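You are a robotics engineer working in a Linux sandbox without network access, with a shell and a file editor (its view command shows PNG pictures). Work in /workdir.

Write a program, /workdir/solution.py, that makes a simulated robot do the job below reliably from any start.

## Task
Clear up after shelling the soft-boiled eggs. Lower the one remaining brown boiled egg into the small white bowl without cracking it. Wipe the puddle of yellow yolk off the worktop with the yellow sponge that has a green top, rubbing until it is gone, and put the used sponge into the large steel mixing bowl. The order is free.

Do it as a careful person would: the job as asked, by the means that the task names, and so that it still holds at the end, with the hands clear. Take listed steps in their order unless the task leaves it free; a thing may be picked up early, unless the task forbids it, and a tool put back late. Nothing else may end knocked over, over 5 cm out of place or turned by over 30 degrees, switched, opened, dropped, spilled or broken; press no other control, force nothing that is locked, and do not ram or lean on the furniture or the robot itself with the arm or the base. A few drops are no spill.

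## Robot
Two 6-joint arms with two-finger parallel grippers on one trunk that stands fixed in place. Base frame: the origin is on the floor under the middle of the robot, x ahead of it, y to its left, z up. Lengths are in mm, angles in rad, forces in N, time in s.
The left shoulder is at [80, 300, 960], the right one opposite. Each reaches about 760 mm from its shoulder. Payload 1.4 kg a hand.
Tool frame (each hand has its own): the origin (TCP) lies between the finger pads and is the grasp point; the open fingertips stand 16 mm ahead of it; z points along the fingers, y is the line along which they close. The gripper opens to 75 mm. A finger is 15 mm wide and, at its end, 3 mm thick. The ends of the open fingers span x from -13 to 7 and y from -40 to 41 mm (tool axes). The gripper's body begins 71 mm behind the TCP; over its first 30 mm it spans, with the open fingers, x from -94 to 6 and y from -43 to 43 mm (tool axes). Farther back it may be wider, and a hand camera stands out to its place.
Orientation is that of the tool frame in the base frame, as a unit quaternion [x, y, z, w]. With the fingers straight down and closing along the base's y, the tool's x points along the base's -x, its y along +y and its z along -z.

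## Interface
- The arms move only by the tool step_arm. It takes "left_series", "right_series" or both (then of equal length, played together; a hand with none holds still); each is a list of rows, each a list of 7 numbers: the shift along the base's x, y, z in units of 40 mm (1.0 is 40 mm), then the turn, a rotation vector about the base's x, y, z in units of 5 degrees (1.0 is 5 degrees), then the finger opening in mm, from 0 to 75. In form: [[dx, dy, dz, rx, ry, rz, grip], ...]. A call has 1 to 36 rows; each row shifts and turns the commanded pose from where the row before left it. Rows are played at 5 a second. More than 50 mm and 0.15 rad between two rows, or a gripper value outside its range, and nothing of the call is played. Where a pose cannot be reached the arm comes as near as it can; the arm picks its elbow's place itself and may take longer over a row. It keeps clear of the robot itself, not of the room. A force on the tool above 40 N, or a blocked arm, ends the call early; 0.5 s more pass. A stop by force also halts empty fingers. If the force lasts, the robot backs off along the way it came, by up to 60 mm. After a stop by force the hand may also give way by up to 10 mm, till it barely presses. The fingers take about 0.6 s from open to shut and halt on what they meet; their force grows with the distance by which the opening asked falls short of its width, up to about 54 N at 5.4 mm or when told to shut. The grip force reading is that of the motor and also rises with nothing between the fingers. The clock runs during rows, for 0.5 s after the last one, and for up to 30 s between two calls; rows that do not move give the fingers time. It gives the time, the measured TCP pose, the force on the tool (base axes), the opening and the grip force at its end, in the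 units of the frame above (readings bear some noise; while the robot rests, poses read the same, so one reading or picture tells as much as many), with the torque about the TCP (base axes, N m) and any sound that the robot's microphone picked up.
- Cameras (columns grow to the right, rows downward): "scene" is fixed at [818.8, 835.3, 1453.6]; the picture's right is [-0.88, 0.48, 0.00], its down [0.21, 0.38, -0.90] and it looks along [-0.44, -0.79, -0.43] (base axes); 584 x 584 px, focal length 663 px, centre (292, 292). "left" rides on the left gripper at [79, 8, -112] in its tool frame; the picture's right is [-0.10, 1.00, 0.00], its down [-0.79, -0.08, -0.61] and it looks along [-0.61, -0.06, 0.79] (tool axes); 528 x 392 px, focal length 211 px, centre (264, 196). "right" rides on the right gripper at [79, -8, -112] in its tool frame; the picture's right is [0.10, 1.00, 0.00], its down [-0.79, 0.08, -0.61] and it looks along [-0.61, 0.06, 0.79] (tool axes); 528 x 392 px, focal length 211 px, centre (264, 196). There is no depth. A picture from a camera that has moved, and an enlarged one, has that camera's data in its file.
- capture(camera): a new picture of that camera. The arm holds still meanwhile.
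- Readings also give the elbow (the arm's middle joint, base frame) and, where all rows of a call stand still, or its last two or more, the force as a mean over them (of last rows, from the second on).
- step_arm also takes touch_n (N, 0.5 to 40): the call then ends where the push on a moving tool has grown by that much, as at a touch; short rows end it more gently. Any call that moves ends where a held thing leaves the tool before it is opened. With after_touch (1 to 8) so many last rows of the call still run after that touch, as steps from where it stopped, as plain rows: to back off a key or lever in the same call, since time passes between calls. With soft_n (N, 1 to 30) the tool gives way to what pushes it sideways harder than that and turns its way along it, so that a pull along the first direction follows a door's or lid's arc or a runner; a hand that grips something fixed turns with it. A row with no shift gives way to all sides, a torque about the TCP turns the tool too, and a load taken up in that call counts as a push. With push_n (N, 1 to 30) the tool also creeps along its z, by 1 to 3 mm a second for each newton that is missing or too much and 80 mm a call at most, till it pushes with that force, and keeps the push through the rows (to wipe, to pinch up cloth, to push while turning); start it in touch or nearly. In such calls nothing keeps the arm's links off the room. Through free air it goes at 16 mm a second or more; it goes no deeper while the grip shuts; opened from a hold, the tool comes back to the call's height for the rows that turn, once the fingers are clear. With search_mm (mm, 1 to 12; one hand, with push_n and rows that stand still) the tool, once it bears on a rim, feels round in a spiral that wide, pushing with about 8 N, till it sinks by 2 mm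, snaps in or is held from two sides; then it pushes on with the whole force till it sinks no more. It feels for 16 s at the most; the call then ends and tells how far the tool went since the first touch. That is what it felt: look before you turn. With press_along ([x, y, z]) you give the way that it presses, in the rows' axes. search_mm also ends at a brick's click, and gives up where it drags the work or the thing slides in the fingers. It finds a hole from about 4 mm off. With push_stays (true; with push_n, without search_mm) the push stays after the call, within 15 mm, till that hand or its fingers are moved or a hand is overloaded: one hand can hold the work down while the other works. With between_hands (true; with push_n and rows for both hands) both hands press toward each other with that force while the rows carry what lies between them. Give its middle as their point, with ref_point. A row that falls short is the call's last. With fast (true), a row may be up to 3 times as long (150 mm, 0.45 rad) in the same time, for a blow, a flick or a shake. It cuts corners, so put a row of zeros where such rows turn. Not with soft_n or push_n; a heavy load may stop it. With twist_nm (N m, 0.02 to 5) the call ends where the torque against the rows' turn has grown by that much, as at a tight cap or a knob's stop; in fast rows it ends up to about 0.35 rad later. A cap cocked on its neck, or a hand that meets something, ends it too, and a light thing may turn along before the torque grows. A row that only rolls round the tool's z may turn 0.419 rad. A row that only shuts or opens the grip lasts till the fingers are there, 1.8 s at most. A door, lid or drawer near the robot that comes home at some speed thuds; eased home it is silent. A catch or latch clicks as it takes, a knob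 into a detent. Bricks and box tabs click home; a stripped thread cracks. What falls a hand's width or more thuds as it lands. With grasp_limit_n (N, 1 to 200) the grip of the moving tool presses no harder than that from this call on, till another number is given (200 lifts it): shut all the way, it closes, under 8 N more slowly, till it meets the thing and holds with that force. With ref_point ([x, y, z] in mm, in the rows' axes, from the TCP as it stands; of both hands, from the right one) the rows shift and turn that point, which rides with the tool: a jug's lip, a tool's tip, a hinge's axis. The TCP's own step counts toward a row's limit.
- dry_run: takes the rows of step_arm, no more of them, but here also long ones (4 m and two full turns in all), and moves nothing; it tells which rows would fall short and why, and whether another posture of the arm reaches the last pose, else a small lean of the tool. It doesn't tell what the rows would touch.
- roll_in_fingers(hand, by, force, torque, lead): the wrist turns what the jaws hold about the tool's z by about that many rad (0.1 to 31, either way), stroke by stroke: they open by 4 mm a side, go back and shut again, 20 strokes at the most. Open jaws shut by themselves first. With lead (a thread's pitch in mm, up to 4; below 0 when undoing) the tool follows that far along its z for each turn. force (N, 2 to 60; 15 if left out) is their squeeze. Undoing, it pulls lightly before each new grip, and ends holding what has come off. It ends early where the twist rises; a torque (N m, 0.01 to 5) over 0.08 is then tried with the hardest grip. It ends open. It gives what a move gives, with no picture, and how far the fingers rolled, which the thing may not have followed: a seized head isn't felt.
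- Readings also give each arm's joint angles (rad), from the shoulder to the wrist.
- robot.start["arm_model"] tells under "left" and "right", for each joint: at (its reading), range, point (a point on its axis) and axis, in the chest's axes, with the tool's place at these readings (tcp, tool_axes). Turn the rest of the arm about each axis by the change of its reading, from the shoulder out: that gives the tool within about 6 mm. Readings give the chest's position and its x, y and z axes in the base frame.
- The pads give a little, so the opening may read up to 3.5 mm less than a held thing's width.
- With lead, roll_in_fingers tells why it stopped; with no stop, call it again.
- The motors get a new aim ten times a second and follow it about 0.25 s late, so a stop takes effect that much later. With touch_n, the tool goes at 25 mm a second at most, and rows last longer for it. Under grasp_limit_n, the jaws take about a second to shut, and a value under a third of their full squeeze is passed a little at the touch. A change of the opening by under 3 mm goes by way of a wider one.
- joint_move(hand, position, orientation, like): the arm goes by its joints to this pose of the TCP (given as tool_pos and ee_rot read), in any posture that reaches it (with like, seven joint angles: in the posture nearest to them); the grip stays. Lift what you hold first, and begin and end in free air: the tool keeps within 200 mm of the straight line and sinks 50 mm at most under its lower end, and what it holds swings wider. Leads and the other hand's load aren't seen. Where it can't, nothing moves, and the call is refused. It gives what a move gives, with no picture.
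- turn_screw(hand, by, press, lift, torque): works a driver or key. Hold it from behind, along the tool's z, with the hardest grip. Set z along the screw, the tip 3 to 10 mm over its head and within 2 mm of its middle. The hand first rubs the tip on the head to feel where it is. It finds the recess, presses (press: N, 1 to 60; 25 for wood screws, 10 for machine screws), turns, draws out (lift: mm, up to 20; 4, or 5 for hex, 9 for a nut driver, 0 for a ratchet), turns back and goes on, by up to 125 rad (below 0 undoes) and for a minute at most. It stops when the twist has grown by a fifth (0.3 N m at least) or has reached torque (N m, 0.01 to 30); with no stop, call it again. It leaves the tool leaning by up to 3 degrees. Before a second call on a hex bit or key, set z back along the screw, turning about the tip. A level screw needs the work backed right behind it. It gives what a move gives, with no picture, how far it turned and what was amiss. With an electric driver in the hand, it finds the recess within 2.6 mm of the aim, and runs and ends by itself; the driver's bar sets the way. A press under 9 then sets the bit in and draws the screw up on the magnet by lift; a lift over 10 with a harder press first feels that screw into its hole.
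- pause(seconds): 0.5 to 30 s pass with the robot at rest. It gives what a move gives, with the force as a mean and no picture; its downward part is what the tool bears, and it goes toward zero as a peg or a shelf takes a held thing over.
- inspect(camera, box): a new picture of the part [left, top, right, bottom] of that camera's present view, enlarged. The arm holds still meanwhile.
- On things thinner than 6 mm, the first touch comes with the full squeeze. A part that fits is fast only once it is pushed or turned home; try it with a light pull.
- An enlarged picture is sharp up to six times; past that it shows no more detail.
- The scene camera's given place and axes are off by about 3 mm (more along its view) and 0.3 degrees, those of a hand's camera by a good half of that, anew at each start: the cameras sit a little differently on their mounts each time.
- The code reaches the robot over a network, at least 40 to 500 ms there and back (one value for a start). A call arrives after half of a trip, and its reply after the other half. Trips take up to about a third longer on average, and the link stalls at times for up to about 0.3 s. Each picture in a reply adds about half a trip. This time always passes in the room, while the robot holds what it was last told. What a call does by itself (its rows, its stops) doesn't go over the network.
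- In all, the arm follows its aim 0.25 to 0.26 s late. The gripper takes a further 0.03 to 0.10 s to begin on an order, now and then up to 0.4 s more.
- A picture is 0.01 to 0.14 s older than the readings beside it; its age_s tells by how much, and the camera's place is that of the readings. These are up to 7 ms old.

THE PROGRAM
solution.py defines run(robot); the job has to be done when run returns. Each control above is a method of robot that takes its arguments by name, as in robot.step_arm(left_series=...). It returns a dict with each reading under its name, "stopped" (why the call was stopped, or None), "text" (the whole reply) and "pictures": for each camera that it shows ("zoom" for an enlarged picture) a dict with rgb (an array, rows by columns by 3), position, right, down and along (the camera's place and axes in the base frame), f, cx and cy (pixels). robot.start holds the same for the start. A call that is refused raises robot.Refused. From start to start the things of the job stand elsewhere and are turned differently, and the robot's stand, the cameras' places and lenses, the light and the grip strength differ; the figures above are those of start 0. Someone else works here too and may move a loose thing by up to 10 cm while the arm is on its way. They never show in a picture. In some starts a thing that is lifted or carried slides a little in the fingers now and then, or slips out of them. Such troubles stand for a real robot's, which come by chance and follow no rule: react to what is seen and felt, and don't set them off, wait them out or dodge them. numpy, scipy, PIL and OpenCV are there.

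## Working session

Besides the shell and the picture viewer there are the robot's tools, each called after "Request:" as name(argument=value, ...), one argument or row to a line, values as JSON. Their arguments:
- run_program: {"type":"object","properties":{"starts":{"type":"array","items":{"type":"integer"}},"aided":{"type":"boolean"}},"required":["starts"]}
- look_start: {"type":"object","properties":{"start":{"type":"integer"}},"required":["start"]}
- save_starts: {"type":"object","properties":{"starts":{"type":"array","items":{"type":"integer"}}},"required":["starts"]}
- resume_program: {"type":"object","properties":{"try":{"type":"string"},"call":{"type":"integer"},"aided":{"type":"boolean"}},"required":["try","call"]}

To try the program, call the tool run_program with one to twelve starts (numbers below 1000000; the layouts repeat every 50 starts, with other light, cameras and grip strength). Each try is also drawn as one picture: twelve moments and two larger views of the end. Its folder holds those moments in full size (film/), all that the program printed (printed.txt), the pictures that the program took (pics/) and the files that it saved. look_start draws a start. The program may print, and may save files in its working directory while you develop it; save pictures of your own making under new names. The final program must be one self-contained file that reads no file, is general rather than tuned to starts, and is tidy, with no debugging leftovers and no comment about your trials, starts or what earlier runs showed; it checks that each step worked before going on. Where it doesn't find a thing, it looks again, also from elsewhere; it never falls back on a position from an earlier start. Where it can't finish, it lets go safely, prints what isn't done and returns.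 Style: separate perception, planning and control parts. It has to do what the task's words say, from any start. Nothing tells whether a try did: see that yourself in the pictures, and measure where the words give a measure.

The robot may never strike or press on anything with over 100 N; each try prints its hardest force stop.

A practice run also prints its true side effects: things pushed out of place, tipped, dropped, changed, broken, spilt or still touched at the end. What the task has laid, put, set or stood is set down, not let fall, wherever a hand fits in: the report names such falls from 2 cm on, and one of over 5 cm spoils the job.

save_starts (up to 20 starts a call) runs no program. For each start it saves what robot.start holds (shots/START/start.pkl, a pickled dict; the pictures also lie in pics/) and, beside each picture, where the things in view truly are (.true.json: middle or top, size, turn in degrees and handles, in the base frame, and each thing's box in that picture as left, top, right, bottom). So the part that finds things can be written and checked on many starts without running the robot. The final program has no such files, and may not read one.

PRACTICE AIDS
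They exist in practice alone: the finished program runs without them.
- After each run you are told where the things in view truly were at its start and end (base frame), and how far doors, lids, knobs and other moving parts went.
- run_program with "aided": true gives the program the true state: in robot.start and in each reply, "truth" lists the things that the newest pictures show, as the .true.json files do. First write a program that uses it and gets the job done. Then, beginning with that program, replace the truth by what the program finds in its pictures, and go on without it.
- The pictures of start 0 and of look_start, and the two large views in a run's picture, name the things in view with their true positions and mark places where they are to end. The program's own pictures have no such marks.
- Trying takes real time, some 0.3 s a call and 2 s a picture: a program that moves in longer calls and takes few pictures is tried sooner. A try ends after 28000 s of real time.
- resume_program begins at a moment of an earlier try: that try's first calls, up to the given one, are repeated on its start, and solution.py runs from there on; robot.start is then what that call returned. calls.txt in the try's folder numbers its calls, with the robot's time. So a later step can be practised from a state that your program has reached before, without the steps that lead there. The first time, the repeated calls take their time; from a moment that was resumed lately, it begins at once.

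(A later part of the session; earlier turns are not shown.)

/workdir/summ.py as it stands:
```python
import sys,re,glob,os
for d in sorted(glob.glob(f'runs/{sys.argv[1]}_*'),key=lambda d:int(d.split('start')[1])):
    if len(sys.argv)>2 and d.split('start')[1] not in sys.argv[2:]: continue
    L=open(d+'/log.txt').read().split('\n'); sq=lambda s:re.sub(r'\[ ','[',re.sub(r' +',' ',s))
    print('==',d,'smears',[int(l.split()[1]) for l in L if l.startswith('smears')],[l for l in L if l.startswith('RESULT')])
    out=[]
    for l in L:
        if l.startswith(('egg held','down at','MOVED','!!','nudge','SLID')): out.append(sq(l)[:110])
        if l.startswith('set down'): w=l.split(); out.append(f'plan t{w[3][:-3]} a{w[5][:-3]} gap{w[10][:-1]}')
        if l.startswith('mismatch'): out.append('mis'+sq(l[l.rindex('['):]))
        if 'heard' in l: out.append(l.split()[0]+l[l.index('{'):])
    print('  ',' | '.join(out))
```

Request:
run_program(
  starts=[752,760,763,774,756,770,773,775,776,783,789,660],
  aided=true,
)

```text
start 752: the program ran to its end; ended at 500 s after 215 calls; force stops 0; side effects: none; picture: runs/051_start752/film.png
truly, at the start (base frame, mm): boiled egg middle [660.0, 187.0, 920.0], turned -70.0 degrees; cereal bowl middle [685.0, 425.0, 934.0], turned 9.0 degrees; sponge middle [764.0, -26.0, 916.0]; steel mixing bowl middle [668.0, -393.0, 950.0], turned 104.0 degrees
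truly, at the end (base frame, mm): cereal bowl middle [685.0, 425.0, 934.0], turned 9.0 degrees; sponge middle [681.0, -396.0, 927.0]; steel mixing bowl middle [672.0, -394.0, 950.0], turned 104.0 degrees
truly, parts that move: back left burner knob turns from 0 (shut) to 150 (open) degrees: 0 at the start, 0 to 0 on the way, 0 at the end; front left burner knob turns from 0 (shut) to 150 (open) degrees: 0 at the start, 0 to 0 on the way, 0 at the end; middle burner knob turns from 0 (shut) to 150 (open) degrees: 0 at the start, 0 to 0 on the way, 0 at the end; front right burner knob turns from 0 (shut) to 150 (open) degrees: 0 at the start, 0 to 0 on the way, 0 at the end; top narrow unit drawer slides from 0 (shut) to 660 (open) mm: 0 at the start, 0 to 0 on the way, 0 at the end; back right burner knob turns from 0 (shut) to 150 (open) degrees: 0 at the start, 0 to 0 on the way, 0 at the end; top wide unit pan drawer slides from 0 (shut) to 660 (open) mm: 0 at the start, 0 to 0 on the way, 0 at the end; second narrow unit drawer slides from 0 (shut) to 660 (open) mm: 0 at the start, 0 to 0 on the way, 0 at the end
Setback: the sponge lay awkwardly
RESULT True True True

start 760: the program ran to its end; ended at 500 s after 202 calls; force stops 0; side effects: none; picture: runs/051_start760/film.png
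truly, at the start (base frame, mm): boiled egg middle [560.0, 187.0, 920.0], turned -70.0 degrees; cereal bowl middle [530.0, 389.0, 934.0], turned 84.0 degrees; sponge middle [635.0, -62.0, 916.0]; steel mixing bowl middle [597.0, -368.0, 950.0], turned -84.0 degrees; back right burner knob middle [769.0, -117.0, 916.0], turned to 0.0 degrees (shut 0.0, open 150.0); front right burner knob middle [769.0, -51.0, 916.0], turned to 0.0 degrees (shut 0.0, open 150.0)
truly, at the end (base frame, mm): boiled egg middle [538.0, 393.0, 928.0], turned -11.0 degrees; cereal bowl middle [530.0, 389.0, 934.0], turned 84.0 degrees; sponge middle [588.0, -368.0, 926.0]; steel mixing bowl middle [597.0, -368.0, 950.0], turned -84.0 degrees
truly, parts that move: back right burner knob turns from 0 (shut) to 150 (open) degrees: 0 at the start, 0 to 0 on the way, 0 at the end; front right burner knob turns from 0 (shut) to 150 (open) degrees: 0 at the start, 0 to 0 on the way, 0 at the end; back left burner knob turns from 0 (shut) to 150 (open) degrees: 0 at the start, 0 to 0 on the way, 0 at the end; front left burner knob turns from 0 (shut) to 150 (open) degrees: 0 at the start, 0 to 0 on the way, 0 at the end; middle burner knob turns from 0 (shut) to 150 (open) degrees: 0 at the start, 0 to 0 on the way, 0 at the end; top narrow unit drawer slides from 0 (shut) to 660 (open) mm: 0 at the start, 0 to 0 on the way, 0 at the end; top wide unit pan drawer slides from 0 (shut) to 660 (open) mm: 0 at the start, 0 to 0 on the way, 0 at the end; second narrow unit drawer slides from 0 (shut) to 660 (open) mm: 0 at the start, 0 to 0 on the way, 0 at the end
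RESULT True True True

start 763: the program ran to its end; ended at 394 s after 186 calls; force stops 0; side effects: none; picture: runs/051_start763/film.png
truly, at the start (base frame, mm): boiled egg middle [460.0, 237.0, 920.0], turned -70.0 degrees; cereal bowl middle [469.0, 421.0, 934.0], turned -165.0 degrees; sponge middle [581.0, 11.0, 916.0]; steel mixing bowl middle [486.0, -224.0, 950.0], turned -8.0 degrees; back left burner knob middle [669.0, 197.0, 916.0], turned to 0.0 degrees (shut 0.0, open 150.0); front left burner knob middle [669.0, 131.0, 916.0], turned to 0.0 degrees (shut 0.0, open 150.0); middle burner knob middle [669.0, 65.0, 916.0], turned to 0.0 degrees (shut 0.0, open 150.0)
truly, at the end (base frame, mm): boiled egg middle [482.0, 428.0, 928.0], turned -1.0 degrees; cereal bowl middle [469.0, 421.0, 934.0], turned -165.0 degrees; sponge middle [486.0, -229.0, 925.0]; steel mixing bowl middle [486.0, -224.0, 950.0], turned -8.0 degrees
truly, parts that move: back left burner knob turns from 0 (shut) to 150 (open) degrees: 0 at the start, 0 to 0 on the way, 0 at the end; front left burner knob turns from 0 (shut) to 150 (open) degrees: 0 at the start, 0 to 0 on the way, 0 at the end; middle burner knob turns from 0 (shut) to 150 (open) degrees: 0 at the start, 0 to 0 on the way, 0 at the end; front right burner knob turns from 0 (shut) to 150 (open) degrees: 0 at the start, 0 to 0 on the way, 0 at the end; back right burner knob turns from 0 (shut) to 150 (open) degrees: 0 at the start, 0 to 0 on the way, 0 at the end; top wide unit pan drawer slides from 0 (shut) to 660 (open) mm: 0 at the start, 0 to 0 on the way, 0 at the end
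RESULT True True True

start 774: the program ran to its end; ended at 494 s after 220 calls; force stops 0; side effects: none; picture: runs/051_start774/film.png
truly, at the start (base frame, mm): boiled egg middle [560.0, 187.0, 920.0], turned -70.0 degrees; cereal bowl middle [551.0, 319.0, 934.0], turned 96.0 degrees; sponge middle [684.0, -62.0, 921.0]; steel mixing bowl middle [556.0, -344.0, 950.0], turned 23.0 degrees
truly, at the end (base frame, mm): boiled egg middle [545.0, 322.0, 928.0], turned -3.0 degrees; cereal bowl middle [551.0, 319.0, 934.0], turned 96.0 degrees; sponge middle [552.0, -346.0, 925.0]; steel mixing bowl middle [556.0, -344.0, 950.0], turned 23.0 degrees
truly, parts that move: back left burner knob turns from 0 (shut) to 150 (open) degrees: 0 at the start, 0 to 0 on the way, 0 at the end; front left burner knob turns from 0 (shut) to 150 (open) degrees: 0 at the start, 0 to 0 on the way, 0 at the end; middle burner knob turns from 0 (shut) to 150 (open) degrees: 0 at the start, 0 to 0 on the way, 0 at the end; front right burner knob turns from 0 (shut) to 150 (open) degrees: 0 at the start, 0 to 0 on the way, 0 at the end; back right burner knob turns from 0 (shut) to 150 (open) degrees: 0 at the start, 0 to 0 on the way, 0 at the end; top narrow unit drawer slides from 0 (shut) to 660 (open) mm: 0 at the start, 0 to 0 on the way, 0 at the end; top wide unit pan drawer slides from 0 (shut) to 660 (open) mm: 0 at the start, 0 to 0 on the way, 0 at the end; second narrow unit drawer slides from 0 (shut) to 660 (open) mm: 0 at the start, 0 to 0 on the way, 0 at the end
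RESULT True True True

start 756: the program ran to its end; ended at 390 s after 166 calls; force stops 0; side effects: none; picture: runs/051_start756/film.png
truly, at the start (base frame, mm): boiled egg middle [610.0, 137.0, 920.0], turned -70.0 degrees; cereal bowl middle [686.0, 297.0, 934.0], turned 177.0 degrees; sponge middle [726.0, -78.0, 916.0]; steel mixing bowl middle [636.0, -348.0, 950.0], turned -11.0 degrees; back right burner knob middle [819.0, -167.0, 916.0], turned to 0.0 degrees (shut 0.0, open 150.0)
truly, at the end (base frame, mm): boiled egg middle [684.0, 296.0, 930.0], turned -10.0 degrees; cereal bowl middle [663.0, 293.0, 934.0], turned 174.0 degrees; sponge middle [650.0, -445.0, 925.0]; steel mixing bowl middle [654.0, -444.0, 950.0], turned -11.0 degrees
truly, parts that move: back right burner knob turns from 0 (shut) to 150 (open) degrees: 0 at the start, 0 to 0 on the way, 0 at the end; back left burner knob turns from 0 (shut) to 150 (open) degrees: 0 at the start, 0 to 0 on the way, 0 at the end; front left burner knob turns from 0 (shut) to 150 (open) degrees: 0 at the start, 0 to 0 on the way, 0 at the end; top narrow unit drawer slides from 0 (shut) to 660 (open) mm: 0 at the start, 0 to 0 on the way, 0 at the end; middle burner knob turns from 0 (shut) to 150 (open) degrees: 0 at the start, 0 to 0 on the way, 0 at the end; second narrow unit drawer slides from 0 (shut) to 660 (open) mm: 0 at the start, 0 to 0 on the way, 0 at the end; front right burner knob turns from 0 (shut) to 150 (open) degrees: 0 at the start, 0 to 0 on the way, 0 at the end; top wide unit pan drawer slides from 0 (shut) to 660 (open) mm: 0 at the start, 0 to 0 on the way, 0 at the end
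RESULT True True True

start 770: the program ran to its end; ended at 468 s after 186 calls; force stops 0; side effects: none; picture: runs/051_start770/film.png
truly, at the start (base frame, mm): boiled egg middle [560.0, 87.0, 920.0], turned -70.0 degrees; cereal bowl middle [529.0, 324.0, 934.0], turned -131.0 degrees; sponge middle [620.0, -183.0, 916.0]; steel mixing bowl middle [561.0, -391.0, 950.0], turned -169.0 degrees
truly, at the end (base frame, mm): boiled egg middle [529.0, 329.0, 928.0], turned -11.0 degrees; cereal bowl middle [529.0, 324.0, 934.0], turned -131.0 degrees; sponge middle [557.0, -395.0, 925.0]; steel mixing bowl middle [561.0, -391.0, 950.0], turned -169.0 degrees
truly, parts that move: back left burner knob turns from 0 (shut) to 150 (open) degrees: 0 at the start, 0 to 0 on the way, 0 at the end; front left burner knob turns from 0 (shut) to 150 (open) degrees: 0 at the start, 0 to 0 on the way, 0 at the end; middle burner knob turns from 0 (shut) to 150 (open) degrees: 0 at the start, 0 to 0 on the way, 0 at the end; front right burner knob turns from 0 (shut) to 150 (open) degrees: 0 at the start, 0 to 0 on the way, 0 at the end; top narrow unit drawer slides from 0 (shut) to 660 (open) mm: 0 at the start, 0 to 0 on the way, 0 at the end; back right burner knob turns from 0 (shut) to 150 (open) degrees: 0 at the start, 0 to 0 on the way, 0 at the end; top wide unit pan drawer slides from 0 (shut) to 660 (open) mm: 0 at the start, 0 to 0 on the way, 0 at the end; second narrow unit drawer slides from 0 (shut) to 660 (open) mm: 0 at the start, 0 to 0 on the way, 0 at the end
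RESULT True True True

start 773: the program ran to its end; ended at 409 s after 171 calls; force stops 0; side effects: none; picture: runs/051_start773/film.png
truly, at the start (base frame, mm): boiled egg middle [510.0, 187.0, 920.0], turned -70.0 degrees; cereal bowl middle [539.0, 388.0, 934.0], turned 110.0 degrees; sponge middle [592.0, -71.0, 916.0]; steel mixing bowl middle [533.0, -318.0, 950.0], turned 102.0 degrees; back left burner knob middle [719.0, 147.0, 916.0], turned to 0.0 degrees (shut 0.0, open 150.0)
truly, at the end (base frame, mm): boiled egg middle [550.0, 396.0, 928.0], turned -2.0 degrees; cereal bowl middle [539.0, 388.0, 934.0], turned 110.0 degrees; sponge middle [529.0, -322.0, 925.0]; steel mixing bowl middle [533.0, -318.0, 950.0], turned 102.0 degrees
truly, parts that move: back left burner knob turns from 0 (shut) to 150 (open) degrees: 0 at the start, 0 to 0 on the way, 0 at the end; front left burner knob turns from 0 (shut) to 150 (open) degrees: 0 at the start, 0 to 0 on the way, 0 at the end; middle burner knob turns from 0 (shut) to 150 (open) degrees: 0 at the start, 0 to 0 on the way, 0 at the end; front right burner knob turns from 0 (shut) to 150 (open) degrees: 0 at the start, 0 to 0 on the way, 0 at the end; back right burner knob turns from 0 (shut) to 150 (open) degrees: 0 at the start, 0 to 0 on the way, 0 at the end; top wide unit pan drawer slides from 0 (shut) to 660 (open) mm: 0 at the start, 0 to 0 on the way, 0 at the end; second narrow unit drawer slides from 0 (shut) to 660 (open) mm: 0 at the start, 0 to 0 on the way, 0 at the end
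RESULT True True True

start 775: the program ran to its end; ended at 293 s after 137 calls; force stops 0; side effects: none; picture: runs/051_start775/film.png
truly, at the start (base frame, mm): boiled egg middle [460.0, 237.0, 920.0], turned -70.0 degrees; cereal bowl middle [514.0, 398.0, 934.0], turned 41.0 degrees; sponge middle [499.0, -54.0, 916.0]; steel mixing bowl middle [476.0, -247.0, 950.0], turned -5.0 degrees; back left burner knob middle [669.0, 197.0, 916.0], turned to 0.0 degrees (shut 0.0, open 150.0); front left burner knob middle [669.0, 131.0, 916.0], turned to 0.0 degrees (shut 0.0, open 150.0); middle burner knob middle [669.0, 65.0, 916.0], turned to 0.0 degrees (shut 0.0, open 150.0)
truly, at the end (base frame, mm): boiled egg middle [517.0, 406.0, 928.0], turned 12.0 degrees; cereal bowl middle [514.0, 398.0, 934.0], turned 41.0 degrees; sponge middle [458.0, -338.0, 925.0]; steel mixing bowl middle [462.0, -336.0, 950.0], turned -5.0 degrees; back left burner knob middle [669.0, 197.0, 916.0], turned to 0.0 degrees (shut 0.0, open 150.0)
truly, parts that move: back left burner knob turns from 0 (shut) to 150 (open) degrees: 0 at the start, 0 to 0 on the way, 0 at the end; front left burner knob turns from 0 (shut) to 150 (open) degrees: 0 at the start, 0 to 0 on the way, 0 at the end; middle burner knob turns from 0 (shut) to 150 (open) degrees: 0 at the start, 0 to 0 on the way, 0 at the end; front right burner knob turns from 0 (shut) to 150 (open) degrees: 0 at the start, 0 to 0 on the way, 0 at the end; back right burner knob turns from 0 (shut) to 150 (open) degrees: 0 at the start, 0 to 0 on the way, 0 at the end; top wide unit pan drawer slides from 0 (shut) to 660 (open) mm: 0 at the start, 0 to 0 on the way, 0 at the end
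RESULT True True True

start 776: the program ran to its end; ended at 416 s after 175 calls; force stops 0; side effects: none; picture: runs/051_start776/film.png
truly, at the start (base frame, mm): boiled egg middle [560.0, 87.0, 920.0], turned -70.0 degrees; cereal bowl middle [540.0, 270.0, 934.0], turned -91.0 degrees; sponge middle [599.0, -182.0, 916.0]; steel mixing bowl middle [586.0, -397.0, 950.0], turned 10.0 degrees; back right burner knob middle [769.0, -217.0, 916.0], turned to 0.0 degrees (shut 0.0, open 150.0); front right burner knob middle [769.0, -151.0, 916.0], turned to 0.0 degrees (shut 0.0, open 150.0); top wide unit pan drawer middle [786.0, -185.0, 775.0], slid to 0.0 (shut 0.0, open 660.0); middle burner knob middle [769.0, -85.0, 916.0], turned to 0.0 degrees (shut 0.0, open 150.0)
truly, at the end (base frame, mm): boiled egg middle [547.0, 272.0, 928.0], turned -34.0 degrees; cereal bowl middle [540.0, 270.0, 934.0], turned -91.0 degrees; sponge middle [610.0, -482.0, 925.0]; steel mixing bowl middle [613.0, -482.0, 950.0], turned 10.0 degrees
truly, parts that move: back right burner knob turns from 0 (shut) to 150 (open) degrees: 0 at the start, 0 to 0 on the way, 0 at the end; front right burner knob turns from 0 (shut) to 150 (open) degrees: 0 at the start, 0 to 0 on the way, 0 at the end; top wide unit pan drawer slides from 0 (shut) to 660 (open) mm: 0 at the start, 0 to 0 on the way, 0 at the end; middle burner knob turns from 0 (shut) to 150 (open) degrees: 0 at the start, 0 to 0 on the way, 0 at the end; back left burner knob turns from 0 (shut) to 150 (open) degrees: 0 at the start, 0 to 0 on the way, 0 at the end; front left burner knob turns from 0 (shut) to 150 (open) degrees: 0 at the start, 0 to 0 on the way, 0 at the end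; second narrow unit drawer slides from 0 (shut) to 660 (open) mm: 0 at the start, 0 to 0 on the way, 0 at the end
RESULT True True True

start 783: the program ran to its end; ended at 380 s after 166 calls; force stops 0; side effects: none; picture: runs/051_start783/film.png
truly, at the start (base frame, mm): boiled egg middle [610.0, 137.0, 920.0], turned -70.0 degrees; cereal bowl middle [621.0, 355.0, 934.0], turned -111.0 degrees; sponge middle [540.0, -127.0, 916.0]; steel mixing bowl middle [662.0, -338.0, 950.0], turned 3.0 degrees; back right burner knob middle [819.0, -167.0, 916.0], turned to 0.0 degrees (shut 0.0, open 150.0)
truly, at the end (base frame, mm): boiled egg middle [634.0, 360.0, 928.0], turned -11.0 degrees; cereal bowl middle [621.0, 355.0, 934.0], turned -111.0 degrees; sponge middle [654.0, -338.0, 926.0]; steel mixing bowl middle [662.0, -338.0, 950.0], turned 3.0 degrees
truly, parts that move: back right burner knob turns from 0 (shut) to 150 (open) degrees: 0 at the start, 0 to 0 on the way, 0 at the end; back left burner knob turns from 0 (shut) to 150 (open) degrees: 0 at the start, 0 to 0 on the way, 0 at the end; front left burner knob turns from 0 (shut) to 150 (open) degrees: 0 at the start, 0 to 0 on the way, 0 at the end; middle burner knob turns from 0 (shut) to 150 (open) degrees: 0 at the start, 0 to 0 on the way, 0 at the end; front right burner knob turns from 0 (shut) to 150 (open) degrees: 0 at the start, 0 to 0 on the way, 0 at the end; top wide unit pan drawer slides from 0 (shut) to 660 (open) mm: 0 at the start, 0 to 0 on the way, 0 at the end; second narrow unit drawer slides from 0 (shut) to 660 (open) mm: 0 at the start, 0 to 0 on the way, 0 at the end
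RESULT True True True

start 789: the program ran to its end; ended at 208 s after 120 calls; force stops 1, the hardest at 40 N; side effects: none; picture: runs/051_start789/film.png
truly, at the start (base frame, mm): boiled egg middle [560.0, 187.0, 920.0], turned -70.0 degrees; cereal bowl middle [605.0, 444.0, 934.0], turned 134.0 degrees; sponge middle [688.0, -67.0, 933.0]; steel mixing bowl middle [580.0, -381.0, 950.0], turned -82.0 degrees; back left burner knob middle [769.0, 147.0, 916.0], turned to 0.0 degrees (shut 0.0, open 150.0); back right burner knob middle [769.0, -117.0, 916.0], turned to 0.0 degrees (shut 0.0, open 150.0); front left burner knob middle [769.0, 81.0, 916.0], turned to 0.0 degrees (shut 0.0, open 150.0); top narrow unit drawer middle [790.0, 475.0, 778.0], slid to 0.0 (shut 0.0, open 660.0); front right burner knob middle [769.0, -51.0, 916.0], turned to 0.0 degrees (shut 0.0, open 150.0)
truly, at the end (base frame, mm): boiled egg middle [621.0, 452.0, 929.0], turned 6.0 degrees; cereal bowl middle [606.0, 444.0, 934.0], turned 134.0 degrees; sponge middle [688.0, -67.0, 934.0]; steel mixing bowl middle [580.0, -381.0, 950.0], turned -82.0 degrees
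truly, parts that move: back left burner knob turns from 0 (shut) to 150 (open) degrees: 0 at the start, 0 to 0 on the way, 0 at the end; back right burner knob turns from 0 (shut) to 150 (open) degrees: 0 at the start, 0 to 0 on the way, 0 at the end; front left burner knob turns from 0 (shut) to 150 (open) degrees: 0 at the start, 0 to 0 on the way, 0 at the end; top narrow unit drawer slides from 0 (shut) to 660 (open) mm: 0 at the start, 0 to 0 on the way, 0 at the end; front right burner knob turns from 0 (shut) to 150 (open) degrees: 0 at the start, 0 to 0 on the way, 0 at the end; middle burner knob turns from 0 (shut) to 150 (open) degrees: 0 at the start, 0 to 0 on the way, 0 at the end; top wide unit pan drawer slides from 0 (shut) to 660 (open) mm: 0 at the start, 0 to 0 on the way, 0 at the end; middle wide unit pan drawer slides from 0 (shut) to 660 (open) mm: 0 at the start, 0 to 0 on the way, 0 at the end
Setback: stopped in row 10 (right hand): the held thing left the tool; the commanded pose is now the measured one
Giving up: the load is stuck fast
NOT done: wiping up the yolk
NOT done: putting the sponge into the steel bowl
RESULT True False False

start 660: the program ran to its end; ended at 480 s after 187 calls; force stops 0; side effects: none; picture: runs/051_start660/film.png
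truly, at the start (base frame, mm): boiled egg middle [560.0, 187.0, 920.0], turned -70.0 degrees; cereal bowl middle [530.0, 389.0, 934.0], turned 84.0 degrees; sponge middle [635.0, -62.0, 916.0]; steel mixing bowl middle [597.0, -368.0, 950.0], turned -84.0 degrees; back right burner knob middle [769.0, -117.0, 916.0], turned to 0.0 degrees (shut 0.0, open 150.0); front right burner knob middle [769.0, -51.0, 916.0], turned to 0.0 degrees (shut 0.0, open 150.0)
truly, at the end (base frame, mm): boiled egg middle [539.0, 392.0, 928.0], turned -15.0 degrees; cereal bowl middle [530.0, 389.0, 934.0], turned 84.0 degrees; sponge middle [589.0, -369.0, 926.0]; steel mixing bowl middle [597.0, -368.0, 950.0], turned -84.0 degrees
truly, parts that move: back right burner knob turns from 0 (shut) to 150 (open) degrees: 0 at the start, 0 to 0 on the way, 0 at the end; front right burner knob turns from 0 (shut) to 150 (open) degrees: 0 at the start, 0 to 0 on the way, 0 at the end; back left burner knob turns from 0 (shut) to 150 (open) degrees: 0 at the start, 0 to 0 on the way, 0 at the end; front left burner knob turns from 0 (shut) to 150 (open) degrees: 0 at the start, 0 to 0 on the way, 0 at the end; middle burner knob turns from 0 (shut) to 150 (open) degrees: 0 at the start, 0 to 0 on the way, 0 at the end; top wide unit pan drawer slides from 0 (shut) to 660 (open) mm: 0 at the start, 0 to 0 on the way, 0 at the end; second narrow unit drawer slides from 0 (shut) to 660 (open) mm: 0 at the start, 0 to 0 on the way, 0 at the end
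RESULT True True True
```

```bash
cd /workdir; python3 summ.py 051 | cut -c1-520; grep "see steel bowl scene" runs/051_*/log.txt | cut -c6-
```

```text
== runs/051_start660 smears [4266, 2004, 102, 79, 0] ['RESULT True True True']
   plan t22 a0 gap19.2 | egg held [-1.7 0.1 7.7] | plan t28 a0 gap17.0 | down at [3.3 2.2 2.7] | mis[-23.3 -11.3 0. ] | nudge 3.49 (np.float64(52.0), np.float64(0.0)) 30.00 [-0. 0. 0.] -60.00 | plan t34 a-16 gap17.4 | down at [1.1 0.1 -6.5]
== runs/051_start752 smears [5155, 1751, 95, 0] ['RESULT True True True']
   plan t48 a16 gap9.4 | egg held [-0.1 -0.4 6.1] | plan t50 a20 gap9.9 | down at [1.4 -0.2 -2.9] | mis[-1.3 8.5 0. ] | nudge 101.32 (np.float64(70.0), np.float64(-80.0)) 15.00 [-56.8 -40. 0. ] 0.00 | nudge 47.71 (np.float64(52.0), np.float64(0.0)) 0.00 [-55.4 -40. 0. ] -30.00 | nudge 2.37 (np.float64(52.0), np.float64(0.0)) 15.00 [-0. 0. 0.] -30.00 | !! Setback: the sponge lay awkwardly | plan t48 a4 gap7.8 | MOVED steel mixing bowl [668.0, -393.0, 950.0] [670.0, -393.0, 950.0] | MOVED steel mixing bowl [670.0, -3
== runs/051_start756 smears [4260, 667, 0] ['RESULT True True True']
   plan t52 a12 gap3.9 | MOVED cereal bowl [686.0, 297.0, 934.0] [683.0, 295.0, 940.0] | MOVED cereal bowl [683.0, 294.0, 940.0] [661.0, 294.0, 940.0] | MOVED cereal bowl [661.0, 294.0, 940.0] [653.0, 295.0, 940.0] | MOVED cereal bowl [652.0, 295.0, 940.0] [660.0, 293.0, 934.0] | egg held [2.6 0.2 6. ] | plan t46 a16 gap11.7 | MOVED cereal bowl [661.0, 293.0, 934.0] [663.0, 293.0, 934.0] | down at [3.4 0.5 -0.5] | mis[-17.9 5.1 0. ] | MOVED steel mixing bowl [636.0, -348.0, 950.0] [654.0, -444.0, 950.0] | nudge 7.3
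== runs/051_start760 smears [4668, 578, 22, 29, 23, 0] ['RESULT True True True']
   plan t24 a0 gap18.3 | egg held [-3. 1.4 3.1] | plan t24 a0 gap18.8 | down at [4.4 0.3 -0.2] | mis[-18.8 -15.1 0. ] | nudge 3.29 (np.float64(52.0), np.float64(0.0)) 30.00 [-0. 0. 0.] -60.00 | plan t36 a-16 gap16.5 | down at [1.7 0.4 -10. ]
== runs/051_start763 smears [6838, 313, 29, 0] ['RESULT True True True']
   plan t16 a0 gap21.5 | egg held [-0.3 1.3 5.8] | plan t28 a0 gap17.3 | down at [7.4 2.3 1.4] | mis[-5.2 9.1 0. ] | nudge 2.71 (np.float64(44.0), np.float64(0.0)) -15.00 [-33.2 0. 0. ] -15.00 | plan t24 a-8 gap18.9 | down at [1. 0.2 -5.9]
== runs/051_start770 smears [5134, 348, 59, 40, 29, 0] ['RESULT True True True']
   plan t18 a0 gap20.8 | egg held [-2.6 1.2 3.2] | plan t20 a0 gap21.3 | down at [1.1 0.3 0.8] | mis[7.2 8.2 0. ] | plan t34 a-16 gap14.8 | down at [3.5 -1.3 -6.4]
== runs/051_start773 smears [2462, 92, 44, 0] ['RESULT True True True']
   plan t26 a0 gap17.5 | egg held [-3.2 3.1 2.3] | plan t26 a0 gap17.5 | down at [6.1 1.6 1. ] | mis[-11.6 34.9 0. ] | nudge 3.14 (np.float64(44.0), np.float64(0.0)) 15.00 [-0. 0. 0.] -45.00 | plan t28 a-16 gap18.4 | down at [1.8 0.1 -0.5]
== runs/051_start774 smears [6877, 1205, 61, 42, 0] ['RESULT True True True']
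   plan t22 a0 gap19.2 | egg held [0.9 -0.6 1.3] | plan t28 a0 gap17.7 | down at [2.3 -0.5 -4.4] | mis[0.1 2. 0. ] | nudge 11.51 (np.float64(52.0), np.float64(0.0)) 0.00 [-83.2 0. 0. ] 30.00 | plan t36 a-16 gap17.0 | down at [3.6 -1. -6.8]
== runs/051_start775 smears [2868, 33, 0] ['RESULT True True True']
   plan t16 a0 gap21.5 | egg held [-1.4 2.4 4. ] | plan t20 a0 gap22.1 | down at [-0.1 0.4 2.2] | mis[1.2 4.2 0. ] | MOVED steel mixing bowl [476.0, -247.0, 950.0] [461.0, -336.0, 950.0] | nudge 1.94 (np.float64(25.0), np.float64(0.0)) -15.00 [-0. 40. 0.] 15.00 | plan t24 a-8 gap17.0 | down at [1. 0.8 -3. ]
== runs/051_start776 smears [1978, 1216, 63, 0] ['RESULT True True True']
   plan t20 a0 gap20.0 | egg held [-3.7 1.2 4.3] | plan t22 a0 gap19.2 | down at [1.8 0.5 -1.6] | mis[-0.8 19.8 0. ] | MOVED steel mixing bowl [586.0, -397.0, 950.0] [613.0, -482.0, 950.0] | nudge 3.37 (np.float64(44.0), np.float64(0.0)) 15.00 [-0. 0. 0.] -60.00 | plan t40 a-12 gap13.2 | down at [5. -2.6 -13.1]
== runs/051_start783 smears [2906, 1082, 34, 0] ['RESULT True True True']
   plan t30 a0 gap15.4 | egg held [2.3 1.4 6.1] | plan t34 a4 gap15.9 | down at [6.2 1.4 0.8] | mis[8. -16.4 0. ] | nudge 1.94 (np.float64(25.0), np.float64(0.0)) 30.00 [-0. 0. 0.] -60.00 | plan t44 a-16 gap7.6 | down at [3.6 -0.4 -14.1]
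== runs/051_start789 smears [] ['RESULT True False False']
   plan t36 a8 gap13.8 | egg held [-1.6 2.9 3.5] | plan t38 a8 gap13.0 | down at [2.1 0.3 -1.1] | mis[-6.1 18.7 0. ] | nudge 6.61 (np.float64(55.0), np.float64(-80.0)) 0.00 [-85.3 -40. 0. ] 0.00 | !! Setback: stopped in row 10 (right hand): the held thing left the tool; the commanded pose is now the measur | nudge 9.84 (np.float64(52.0), np.float64(0.0)) 0.00 [-83.1 -40. 0. ] 30.00 | !! Giving up: the load is stuck fast | !! NOT done: wiping up the yolk | !! NOT done: putting the sponge into the steel bowl
051_start660/log.txt:  see steel bowl scene [ 599.6 -376.   900. ] err [ 2.6 -8. ]
051_start752/log.txt:  see steel bowl scene [ 665.1 -394.   900. ] err [-2.9 -1. ]
051_start756/log.txt:  see steel bowl scene [ 644.1 -351.6  900. ] err [ 8.1 -3.6]
051_start756/log.txt:  see steel bowl scene [ 662.1 -448.6  900. ] err [ 8.1 -4.6]
051_start760/log.txt:  see steel bowl scene [ 600.5 -364.5  900. ] err [3.5 3.5]
051_start763/log.txt:  see steel bowl scene [ 488.4 -210.7  900. ] err [ 2.4 13.3]
051_start770/log.txt:  see steel bowl scene [ 562.  -385.1  900. ] err [1.  5.9]
051_start773/log.txt:  see steel bowl scene [ 540.7 -334.5  900. ] err [  7.7 -16.5]
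051_start774/log.txt:  see steel bowl scene [ 553.6 -343.4  900. ] err [-2.4  0.6]
051_start775/log.txt:  see steel bowl scene [ 480.1 -244.   900. ] err [4.1 3. ]
051_start775/log.txt:  see steel bowl scene [ 464.6 -333.   900. ] err [3.6 3. ]
051_start776/log.txt:  see steel bowl scene [ 585.8 -407.4  900. ] err [ -0.2 -10.4]
051_start783/log.txt:  see steel bowl scene [ 657.  -346.5  900. ] err [-5.  -8.5]
051_start789/log.txt:  see steel bowl scene [ 575. -380.  900.] err [-5.  1.]
```

View /workdir/runs/051_start789/film.png

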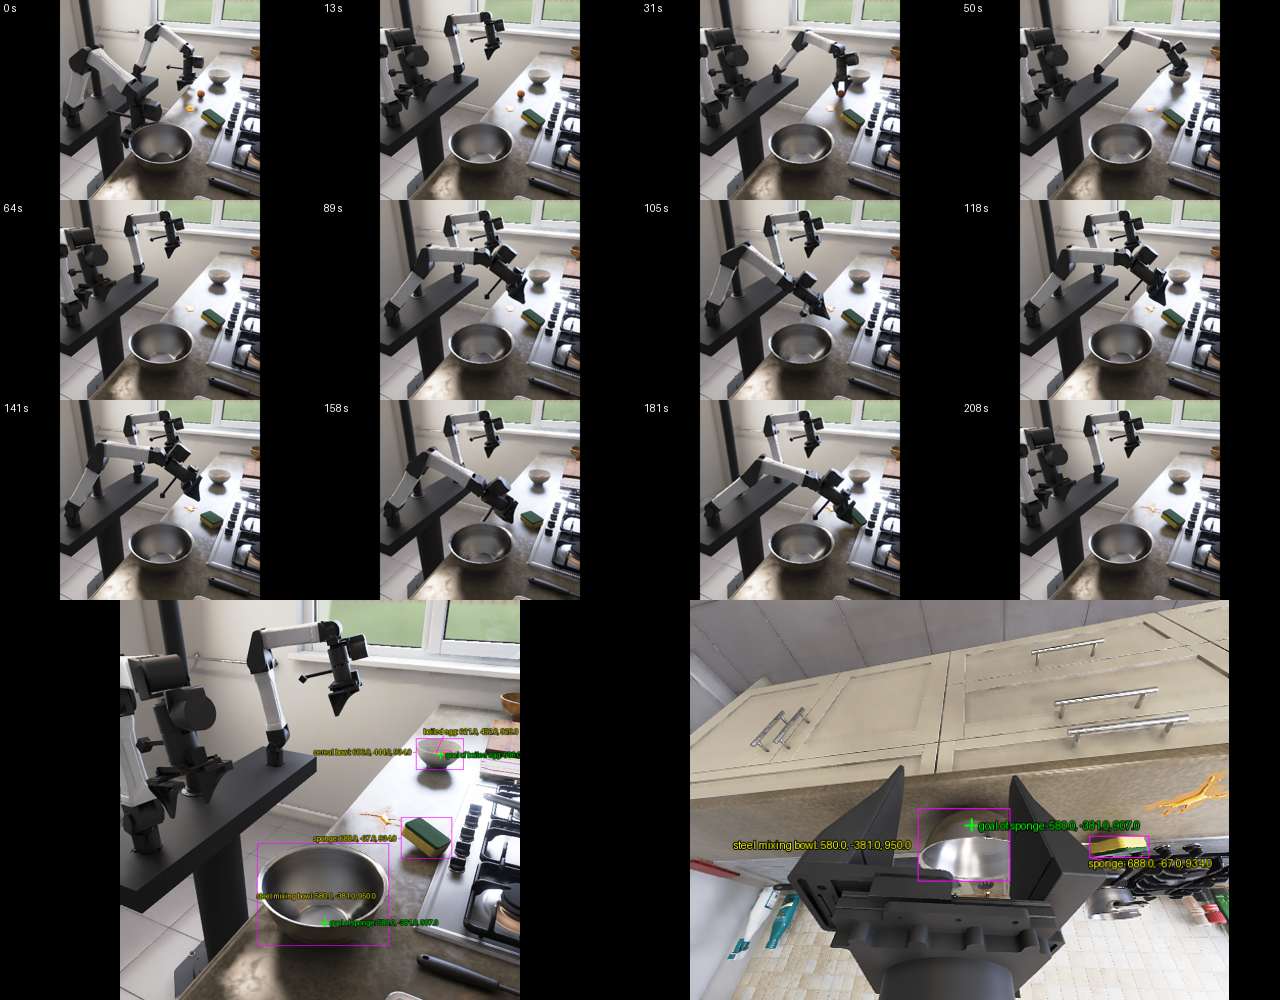

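```bash
cd /workdir && ls -lt dev | head -30; for d in runs/*_start*; do n=${d##*start}; n=${n%%[!0-9]*}; [ $((n%50)) = 39 ] && echo $d; done; ls -d runs/* | grep -v "_start[0-9]*$" | head -30; sed -n '/^pinch/,$p' runs/051_start789/log.txt | cut -c1-200 | head -70
```

```text
total 612
-rw-r--r-- 1 agent agent   1431 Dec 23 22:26 lint.py
-rw-r--r-- 1 agent agent    711 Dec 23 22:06 drop2.py
-rw-r--r-- 1 agent agent   1065 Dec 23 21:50 drop.py
-rw-r--r-- 1 agent agent   1018 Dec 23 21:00 shr.py
-rw-r--r-- 1 agent agent   1221 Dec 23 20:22 force_exp.py
-rw-r--r-- 1 agent agent   1314 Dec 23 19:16 pinch_exp.py
-rw-r--r-- 1 agent agent    721 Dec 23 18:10 ct.py
-rw-r--r-- 1 agent agent   1119 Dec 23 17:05 prop.py
-rw-r--r-- 1 agent agent     37 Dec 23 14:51 skip_egg.py
-rw-r--r-- 1 agent agent    655 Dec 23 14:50 dists.py
-rw-r--r-- 1 agent agent   1127 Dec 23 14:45 eggnear.py
-rw-r--r-- 1 agent agent   1156 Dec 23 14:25 exp_head.py
-rw-r--r-- 1 agent agent    891 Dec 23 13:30 plans.py
-rw-r--r-- 1 agent agent   1290 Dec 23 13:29 st.py
-rw-r--r-- 1 agent agent    828 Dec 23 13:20 ori.py
-rw-r--r-- 1 agent agent    763 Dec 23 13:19 bt5.py
-rw-r--r-- 1 agent agent    817 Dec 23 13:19 ym.py
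-rw-r--r-- 1 agent agent   2276 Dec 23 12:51 bt4.py
-rw-r--r-- 1 agent agent    631 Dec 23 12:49 bt3.py
-rw-r--r-- 1 agent agent    732 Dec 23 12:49 bt2.py
-rw-r--r-- 1 agent agent 235241 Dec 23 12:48 bt1.pkl
-rw-r--r-- 1 agent agent 241325 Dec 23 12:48 bt0.pkl
-rw-r--r-- 1 agent agent   3599 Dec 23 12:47 bt1.py
-rw-r--r-- 1 agent agent   1327 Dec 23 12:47 bowltest.py
-rw-r--r-- 1 agent agent   1283 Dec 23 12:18 x_wipe.py
-rw-r--r-- 1 agent agent    398 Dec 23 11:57 ed.py
-rw-r--r-- 1 agent agent    977 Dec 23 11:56 t_egg.py
-rw-r--r-- 1 agent agent   1105 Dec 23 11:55 t_sp.py
-rw-r--r-- 1 agent agent   1331 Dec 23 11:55 t_sp2.py
runs/022_start39
runs/023_start39
runs/024_start39
runs/025_start39
runs/026_start39
runs/027_start39
runs/028_start39
runs/029_start39
runs/037_start339
runs/051_start789
pinch 4.00 54.00 36.33 1.17
pinch 4.00 54.00 36.33 1.17
120 r travel<hover 6 [620.4 -86.  999.1] h24 t53 lag [1 1 8] F9 w74.9 0.1 | [688 -66 934] y-19 962.0 tool [ 10 -10  95] 
steel bowl 0.48 0.00
  view 14 hover offsets [-0.1 -0.2  0.2  1.7]
  see sponge stage 0 [692.1 -65.3 935.5] 161 err [4.1 0.7 1.5] 1
pinch 4.00 54.00 36.38 1.16
123 r reach<hover 4 [634.1 -79.9 991.1] h24 t54 lag [ 3  2 -2] F13 w74.9 0.1 | [688 -66 934] y-19 962.0 tool [14 -9 78] 
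  view 15 hover offsets [-0.1 -0.2  0.2  1.7]
  see sponge stage 1 [693.6 -64.  933.5] 161 err [ 5.6  2.  -0.5] 1
pinch 4.00 54.00 36.30 1.18
125 r reach<pinch 9 [649.  -73.2 940.5] h24 t54 lag [ 1  1 -9] F2 w74.9 0.1 | [688 -66 934] y-19 962.0 tool [-17  -9  35] 
126 r shift<settle 1 [646.9 -73.4 932.3] h24 t54 lag [ 1  1 -6] F4 w74.9 0.1 | [688 -66 934] y-19 962.0 tool [-25 -10  32] 
127 r shift<pinch 5 [664.9 -66.  932.4] h24 t54 lag [ 3  3 -6] F11 w74.9 0.0 | [698 -62 936] y-24 967.0 tool [-22 -10  24] 
130 r shift<close 3 [664.8 -66.2 932.8] h24 t54 lag [ 1  2 -3] F1 w74.9 0.1 | [697 -62 936] y-25 967.0 tool [-21  -9  23] 
133 r wait<close<pull_free 2 [661.8 -66.5 929.7] h24 t53 lag [4 2 0] F1 w7.9 51.6 | [696 -59 938] y-32 972.0 tool [-27  -7  22] 
134 r wait<close<pull_free 2 [661.8 -66.5 929.5] h24 t53 lag [4 2 0] F1 w7.7 50.6 | [697 -60 938] y-26 971.0 tool [-28  -9  23] 
137 r shift<pull 10 [600.5 -65.8 971.7] h24 t55 lag [-4  1 -2] F1 w0.0 35.3 | [680 -57 918] y-33 936.0 tool [  0 -24  93] {'stopped in row 10 (right hand)': 'the held thing left the tool; the commande
!! Setback: stopped in row 10 (right hand): the held thing left the tool; the commanded pose is now the measured one
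138 r wait<open<recover 2 [600.4 -65.5 971.8] h24 t55 lag [0 0 0] F1 w74.4 0.0 | [680 -57 918] y-34 936.0 tool [  0 -25  93] 
140 r recover<succeeds 6 [ 600.7  -65.6 1031. ] h24 t55 lag [0 0 4] F5 w74.4 0.0 | [680 -56 919] y-35 936.0 tool [ 47 -23 127] 
renewed aim [-0.3  0.2  2.5]
steel bowl 0.48 0.00
sponge likeness 0.85 0
sponge likeness 0.76 0
sponge likeness 0.00 1
sponge likeness 0.18 2
sponge likeness 0.00 3
sponge likeness 0.12 2
  see sponge locate [671.5 -35.8 911.2] -40 err [-8.5 19.2 -7.8] -4
144 r travel<sight_sponge 5 [ 620.7  -58.2 1032.1] h24 t55 lag [ 0  1 -4] F8 w74.4 0.2 | [681 -53 919] y-38 937.0 tool [ 59 -19 112] 
steel bowl 0.48 0.00
  view 16 sight_sponge offsets [-0.  -0.2  0.2  1.7]
sponge likeness 0.92 0
  see sponge sight [686.9 -51.6 919.1] -39 err [5.9 1.4 0.1] -1
sponge grasp cost 508.43
nudge 9.84 (np.float64(52.0), np.float64(0.0)) 0.00 [-83.1 -40.    0. ] 30.00
147 r wait<open<nudge 2 [ 620.7  -57.8 1032.3] h24 t55 lag [ 0  0 -4] F5 w32.2 0.1 | [681 -53 919] y-40 937.0 tool [ 59 -19 112] 
150 r travel<come_over 8 [658.5 -59.7 997.5] h22 t52 lag [ 1 -3 -1] F1 w32.2 0.0 | [681 -53 919] y-40 937.0 tool [48 -2 66] 
steel bowl 0.50 0.00
152 r reach<nudge 6 [673.2 -58.2 968.6] h22 t52 lag [ 1 -2 -6] F3 w32.2 0.0 | [681 -53 919] y-40 937.0 tool [34  2 38] 
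154 r nudge<make_grippable 6 [680.9 -54.9 943.2] h22 t54 lag [ -4  -3 -17] F4 w32.2 0.0 | [685 -51 917] y-41 935.0 tool [18  2 20] 
158 r nudge<make_grippable 19 [ 589.3 -105.7  919.9] h51 t51 lag [ 0 -1  6] F1 w32.2 0.1 | [681 -53 919] y-39 937.0 tool [-61 -38  78] 
159 r shift<nudge 3 [ 589.3 -105.6  920. ] h51 t51 lag [0 0 6] F3 w32.2 0.1 | [681 -53 919] y-40 937.0 tool [-61 -38  78] 
161 r shift<nudge 7 [ 589.5 -106.1  980.7] h51 t51 lag [ 0  0 10] F2 w32.2 0.1 | [681 -52 919] y-39 937.0 tool [-15 -38 116] 
163 r wait<open<nudge 2 [ 589.2 -105.9  982.8] h51 t51 lag [0 0 8] F2 w74.9 0.1 | [688 -65 934] y-22 962.0 tool [-21 -52 103] 
165 r travel<sight_sponge 9 [ 543.9 -116.6 1032.1] h21 t34 lag [ 0  1 -4] F2 w74.9 0.1 | [688 -65 934] y-22 963.0 tool [-71  -4 167] 
steel bowl 0.48 0.00
  view 17 sight_sponge offsets [-0.1 -0.2  0.2  1.7]
sponge likeness 0.76 0
sponge likeness 0.84 0
sponge likeness 0.00 1
sponge likeness 0.46 2
sponge likeness 0.00 3
sponge likeness 0.38 2
  see sponge sight [689.5 -58.6 934.3] 59 err [1.5 6.4 0.3] 81
169 r travel<sight_sponge 10 [ 636.3  -79.5 1034.3] h21 t56 lag [ 2  1 -6] F2 w74.9 0.1 | [688 -65 934] y-22 963.0 tool [ 53  -5 100] 
steel bowl 0.47 0.00
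  view 18 sight_sponge offsets [-0.  -0.2  0.2  1.8]
sponge likeness 0.75 0
sponge likeness 0.84 0
sponge likeness 0.00 1
sponge likeness 0.41 2
sponge likeness 0.00 3
sponge likeness 0.35 2
  see sponge sight [691.5 -63.7 934.9] 160 err [3.5 1.3 0.9] 2
pinch 4.00 54.00 36.05 1.25
pinch 4.00 54.00 36.05 1.25
172 r travel<hover 5 [ 621.7  -82.5 1001.1] h24 t53 lag [-1 -2  7] F13 w74.9 0.1 | [688 -65 934] y-22 963.0 tool [ 13 -11  94] 
steel bowl 0.48 0.00
```

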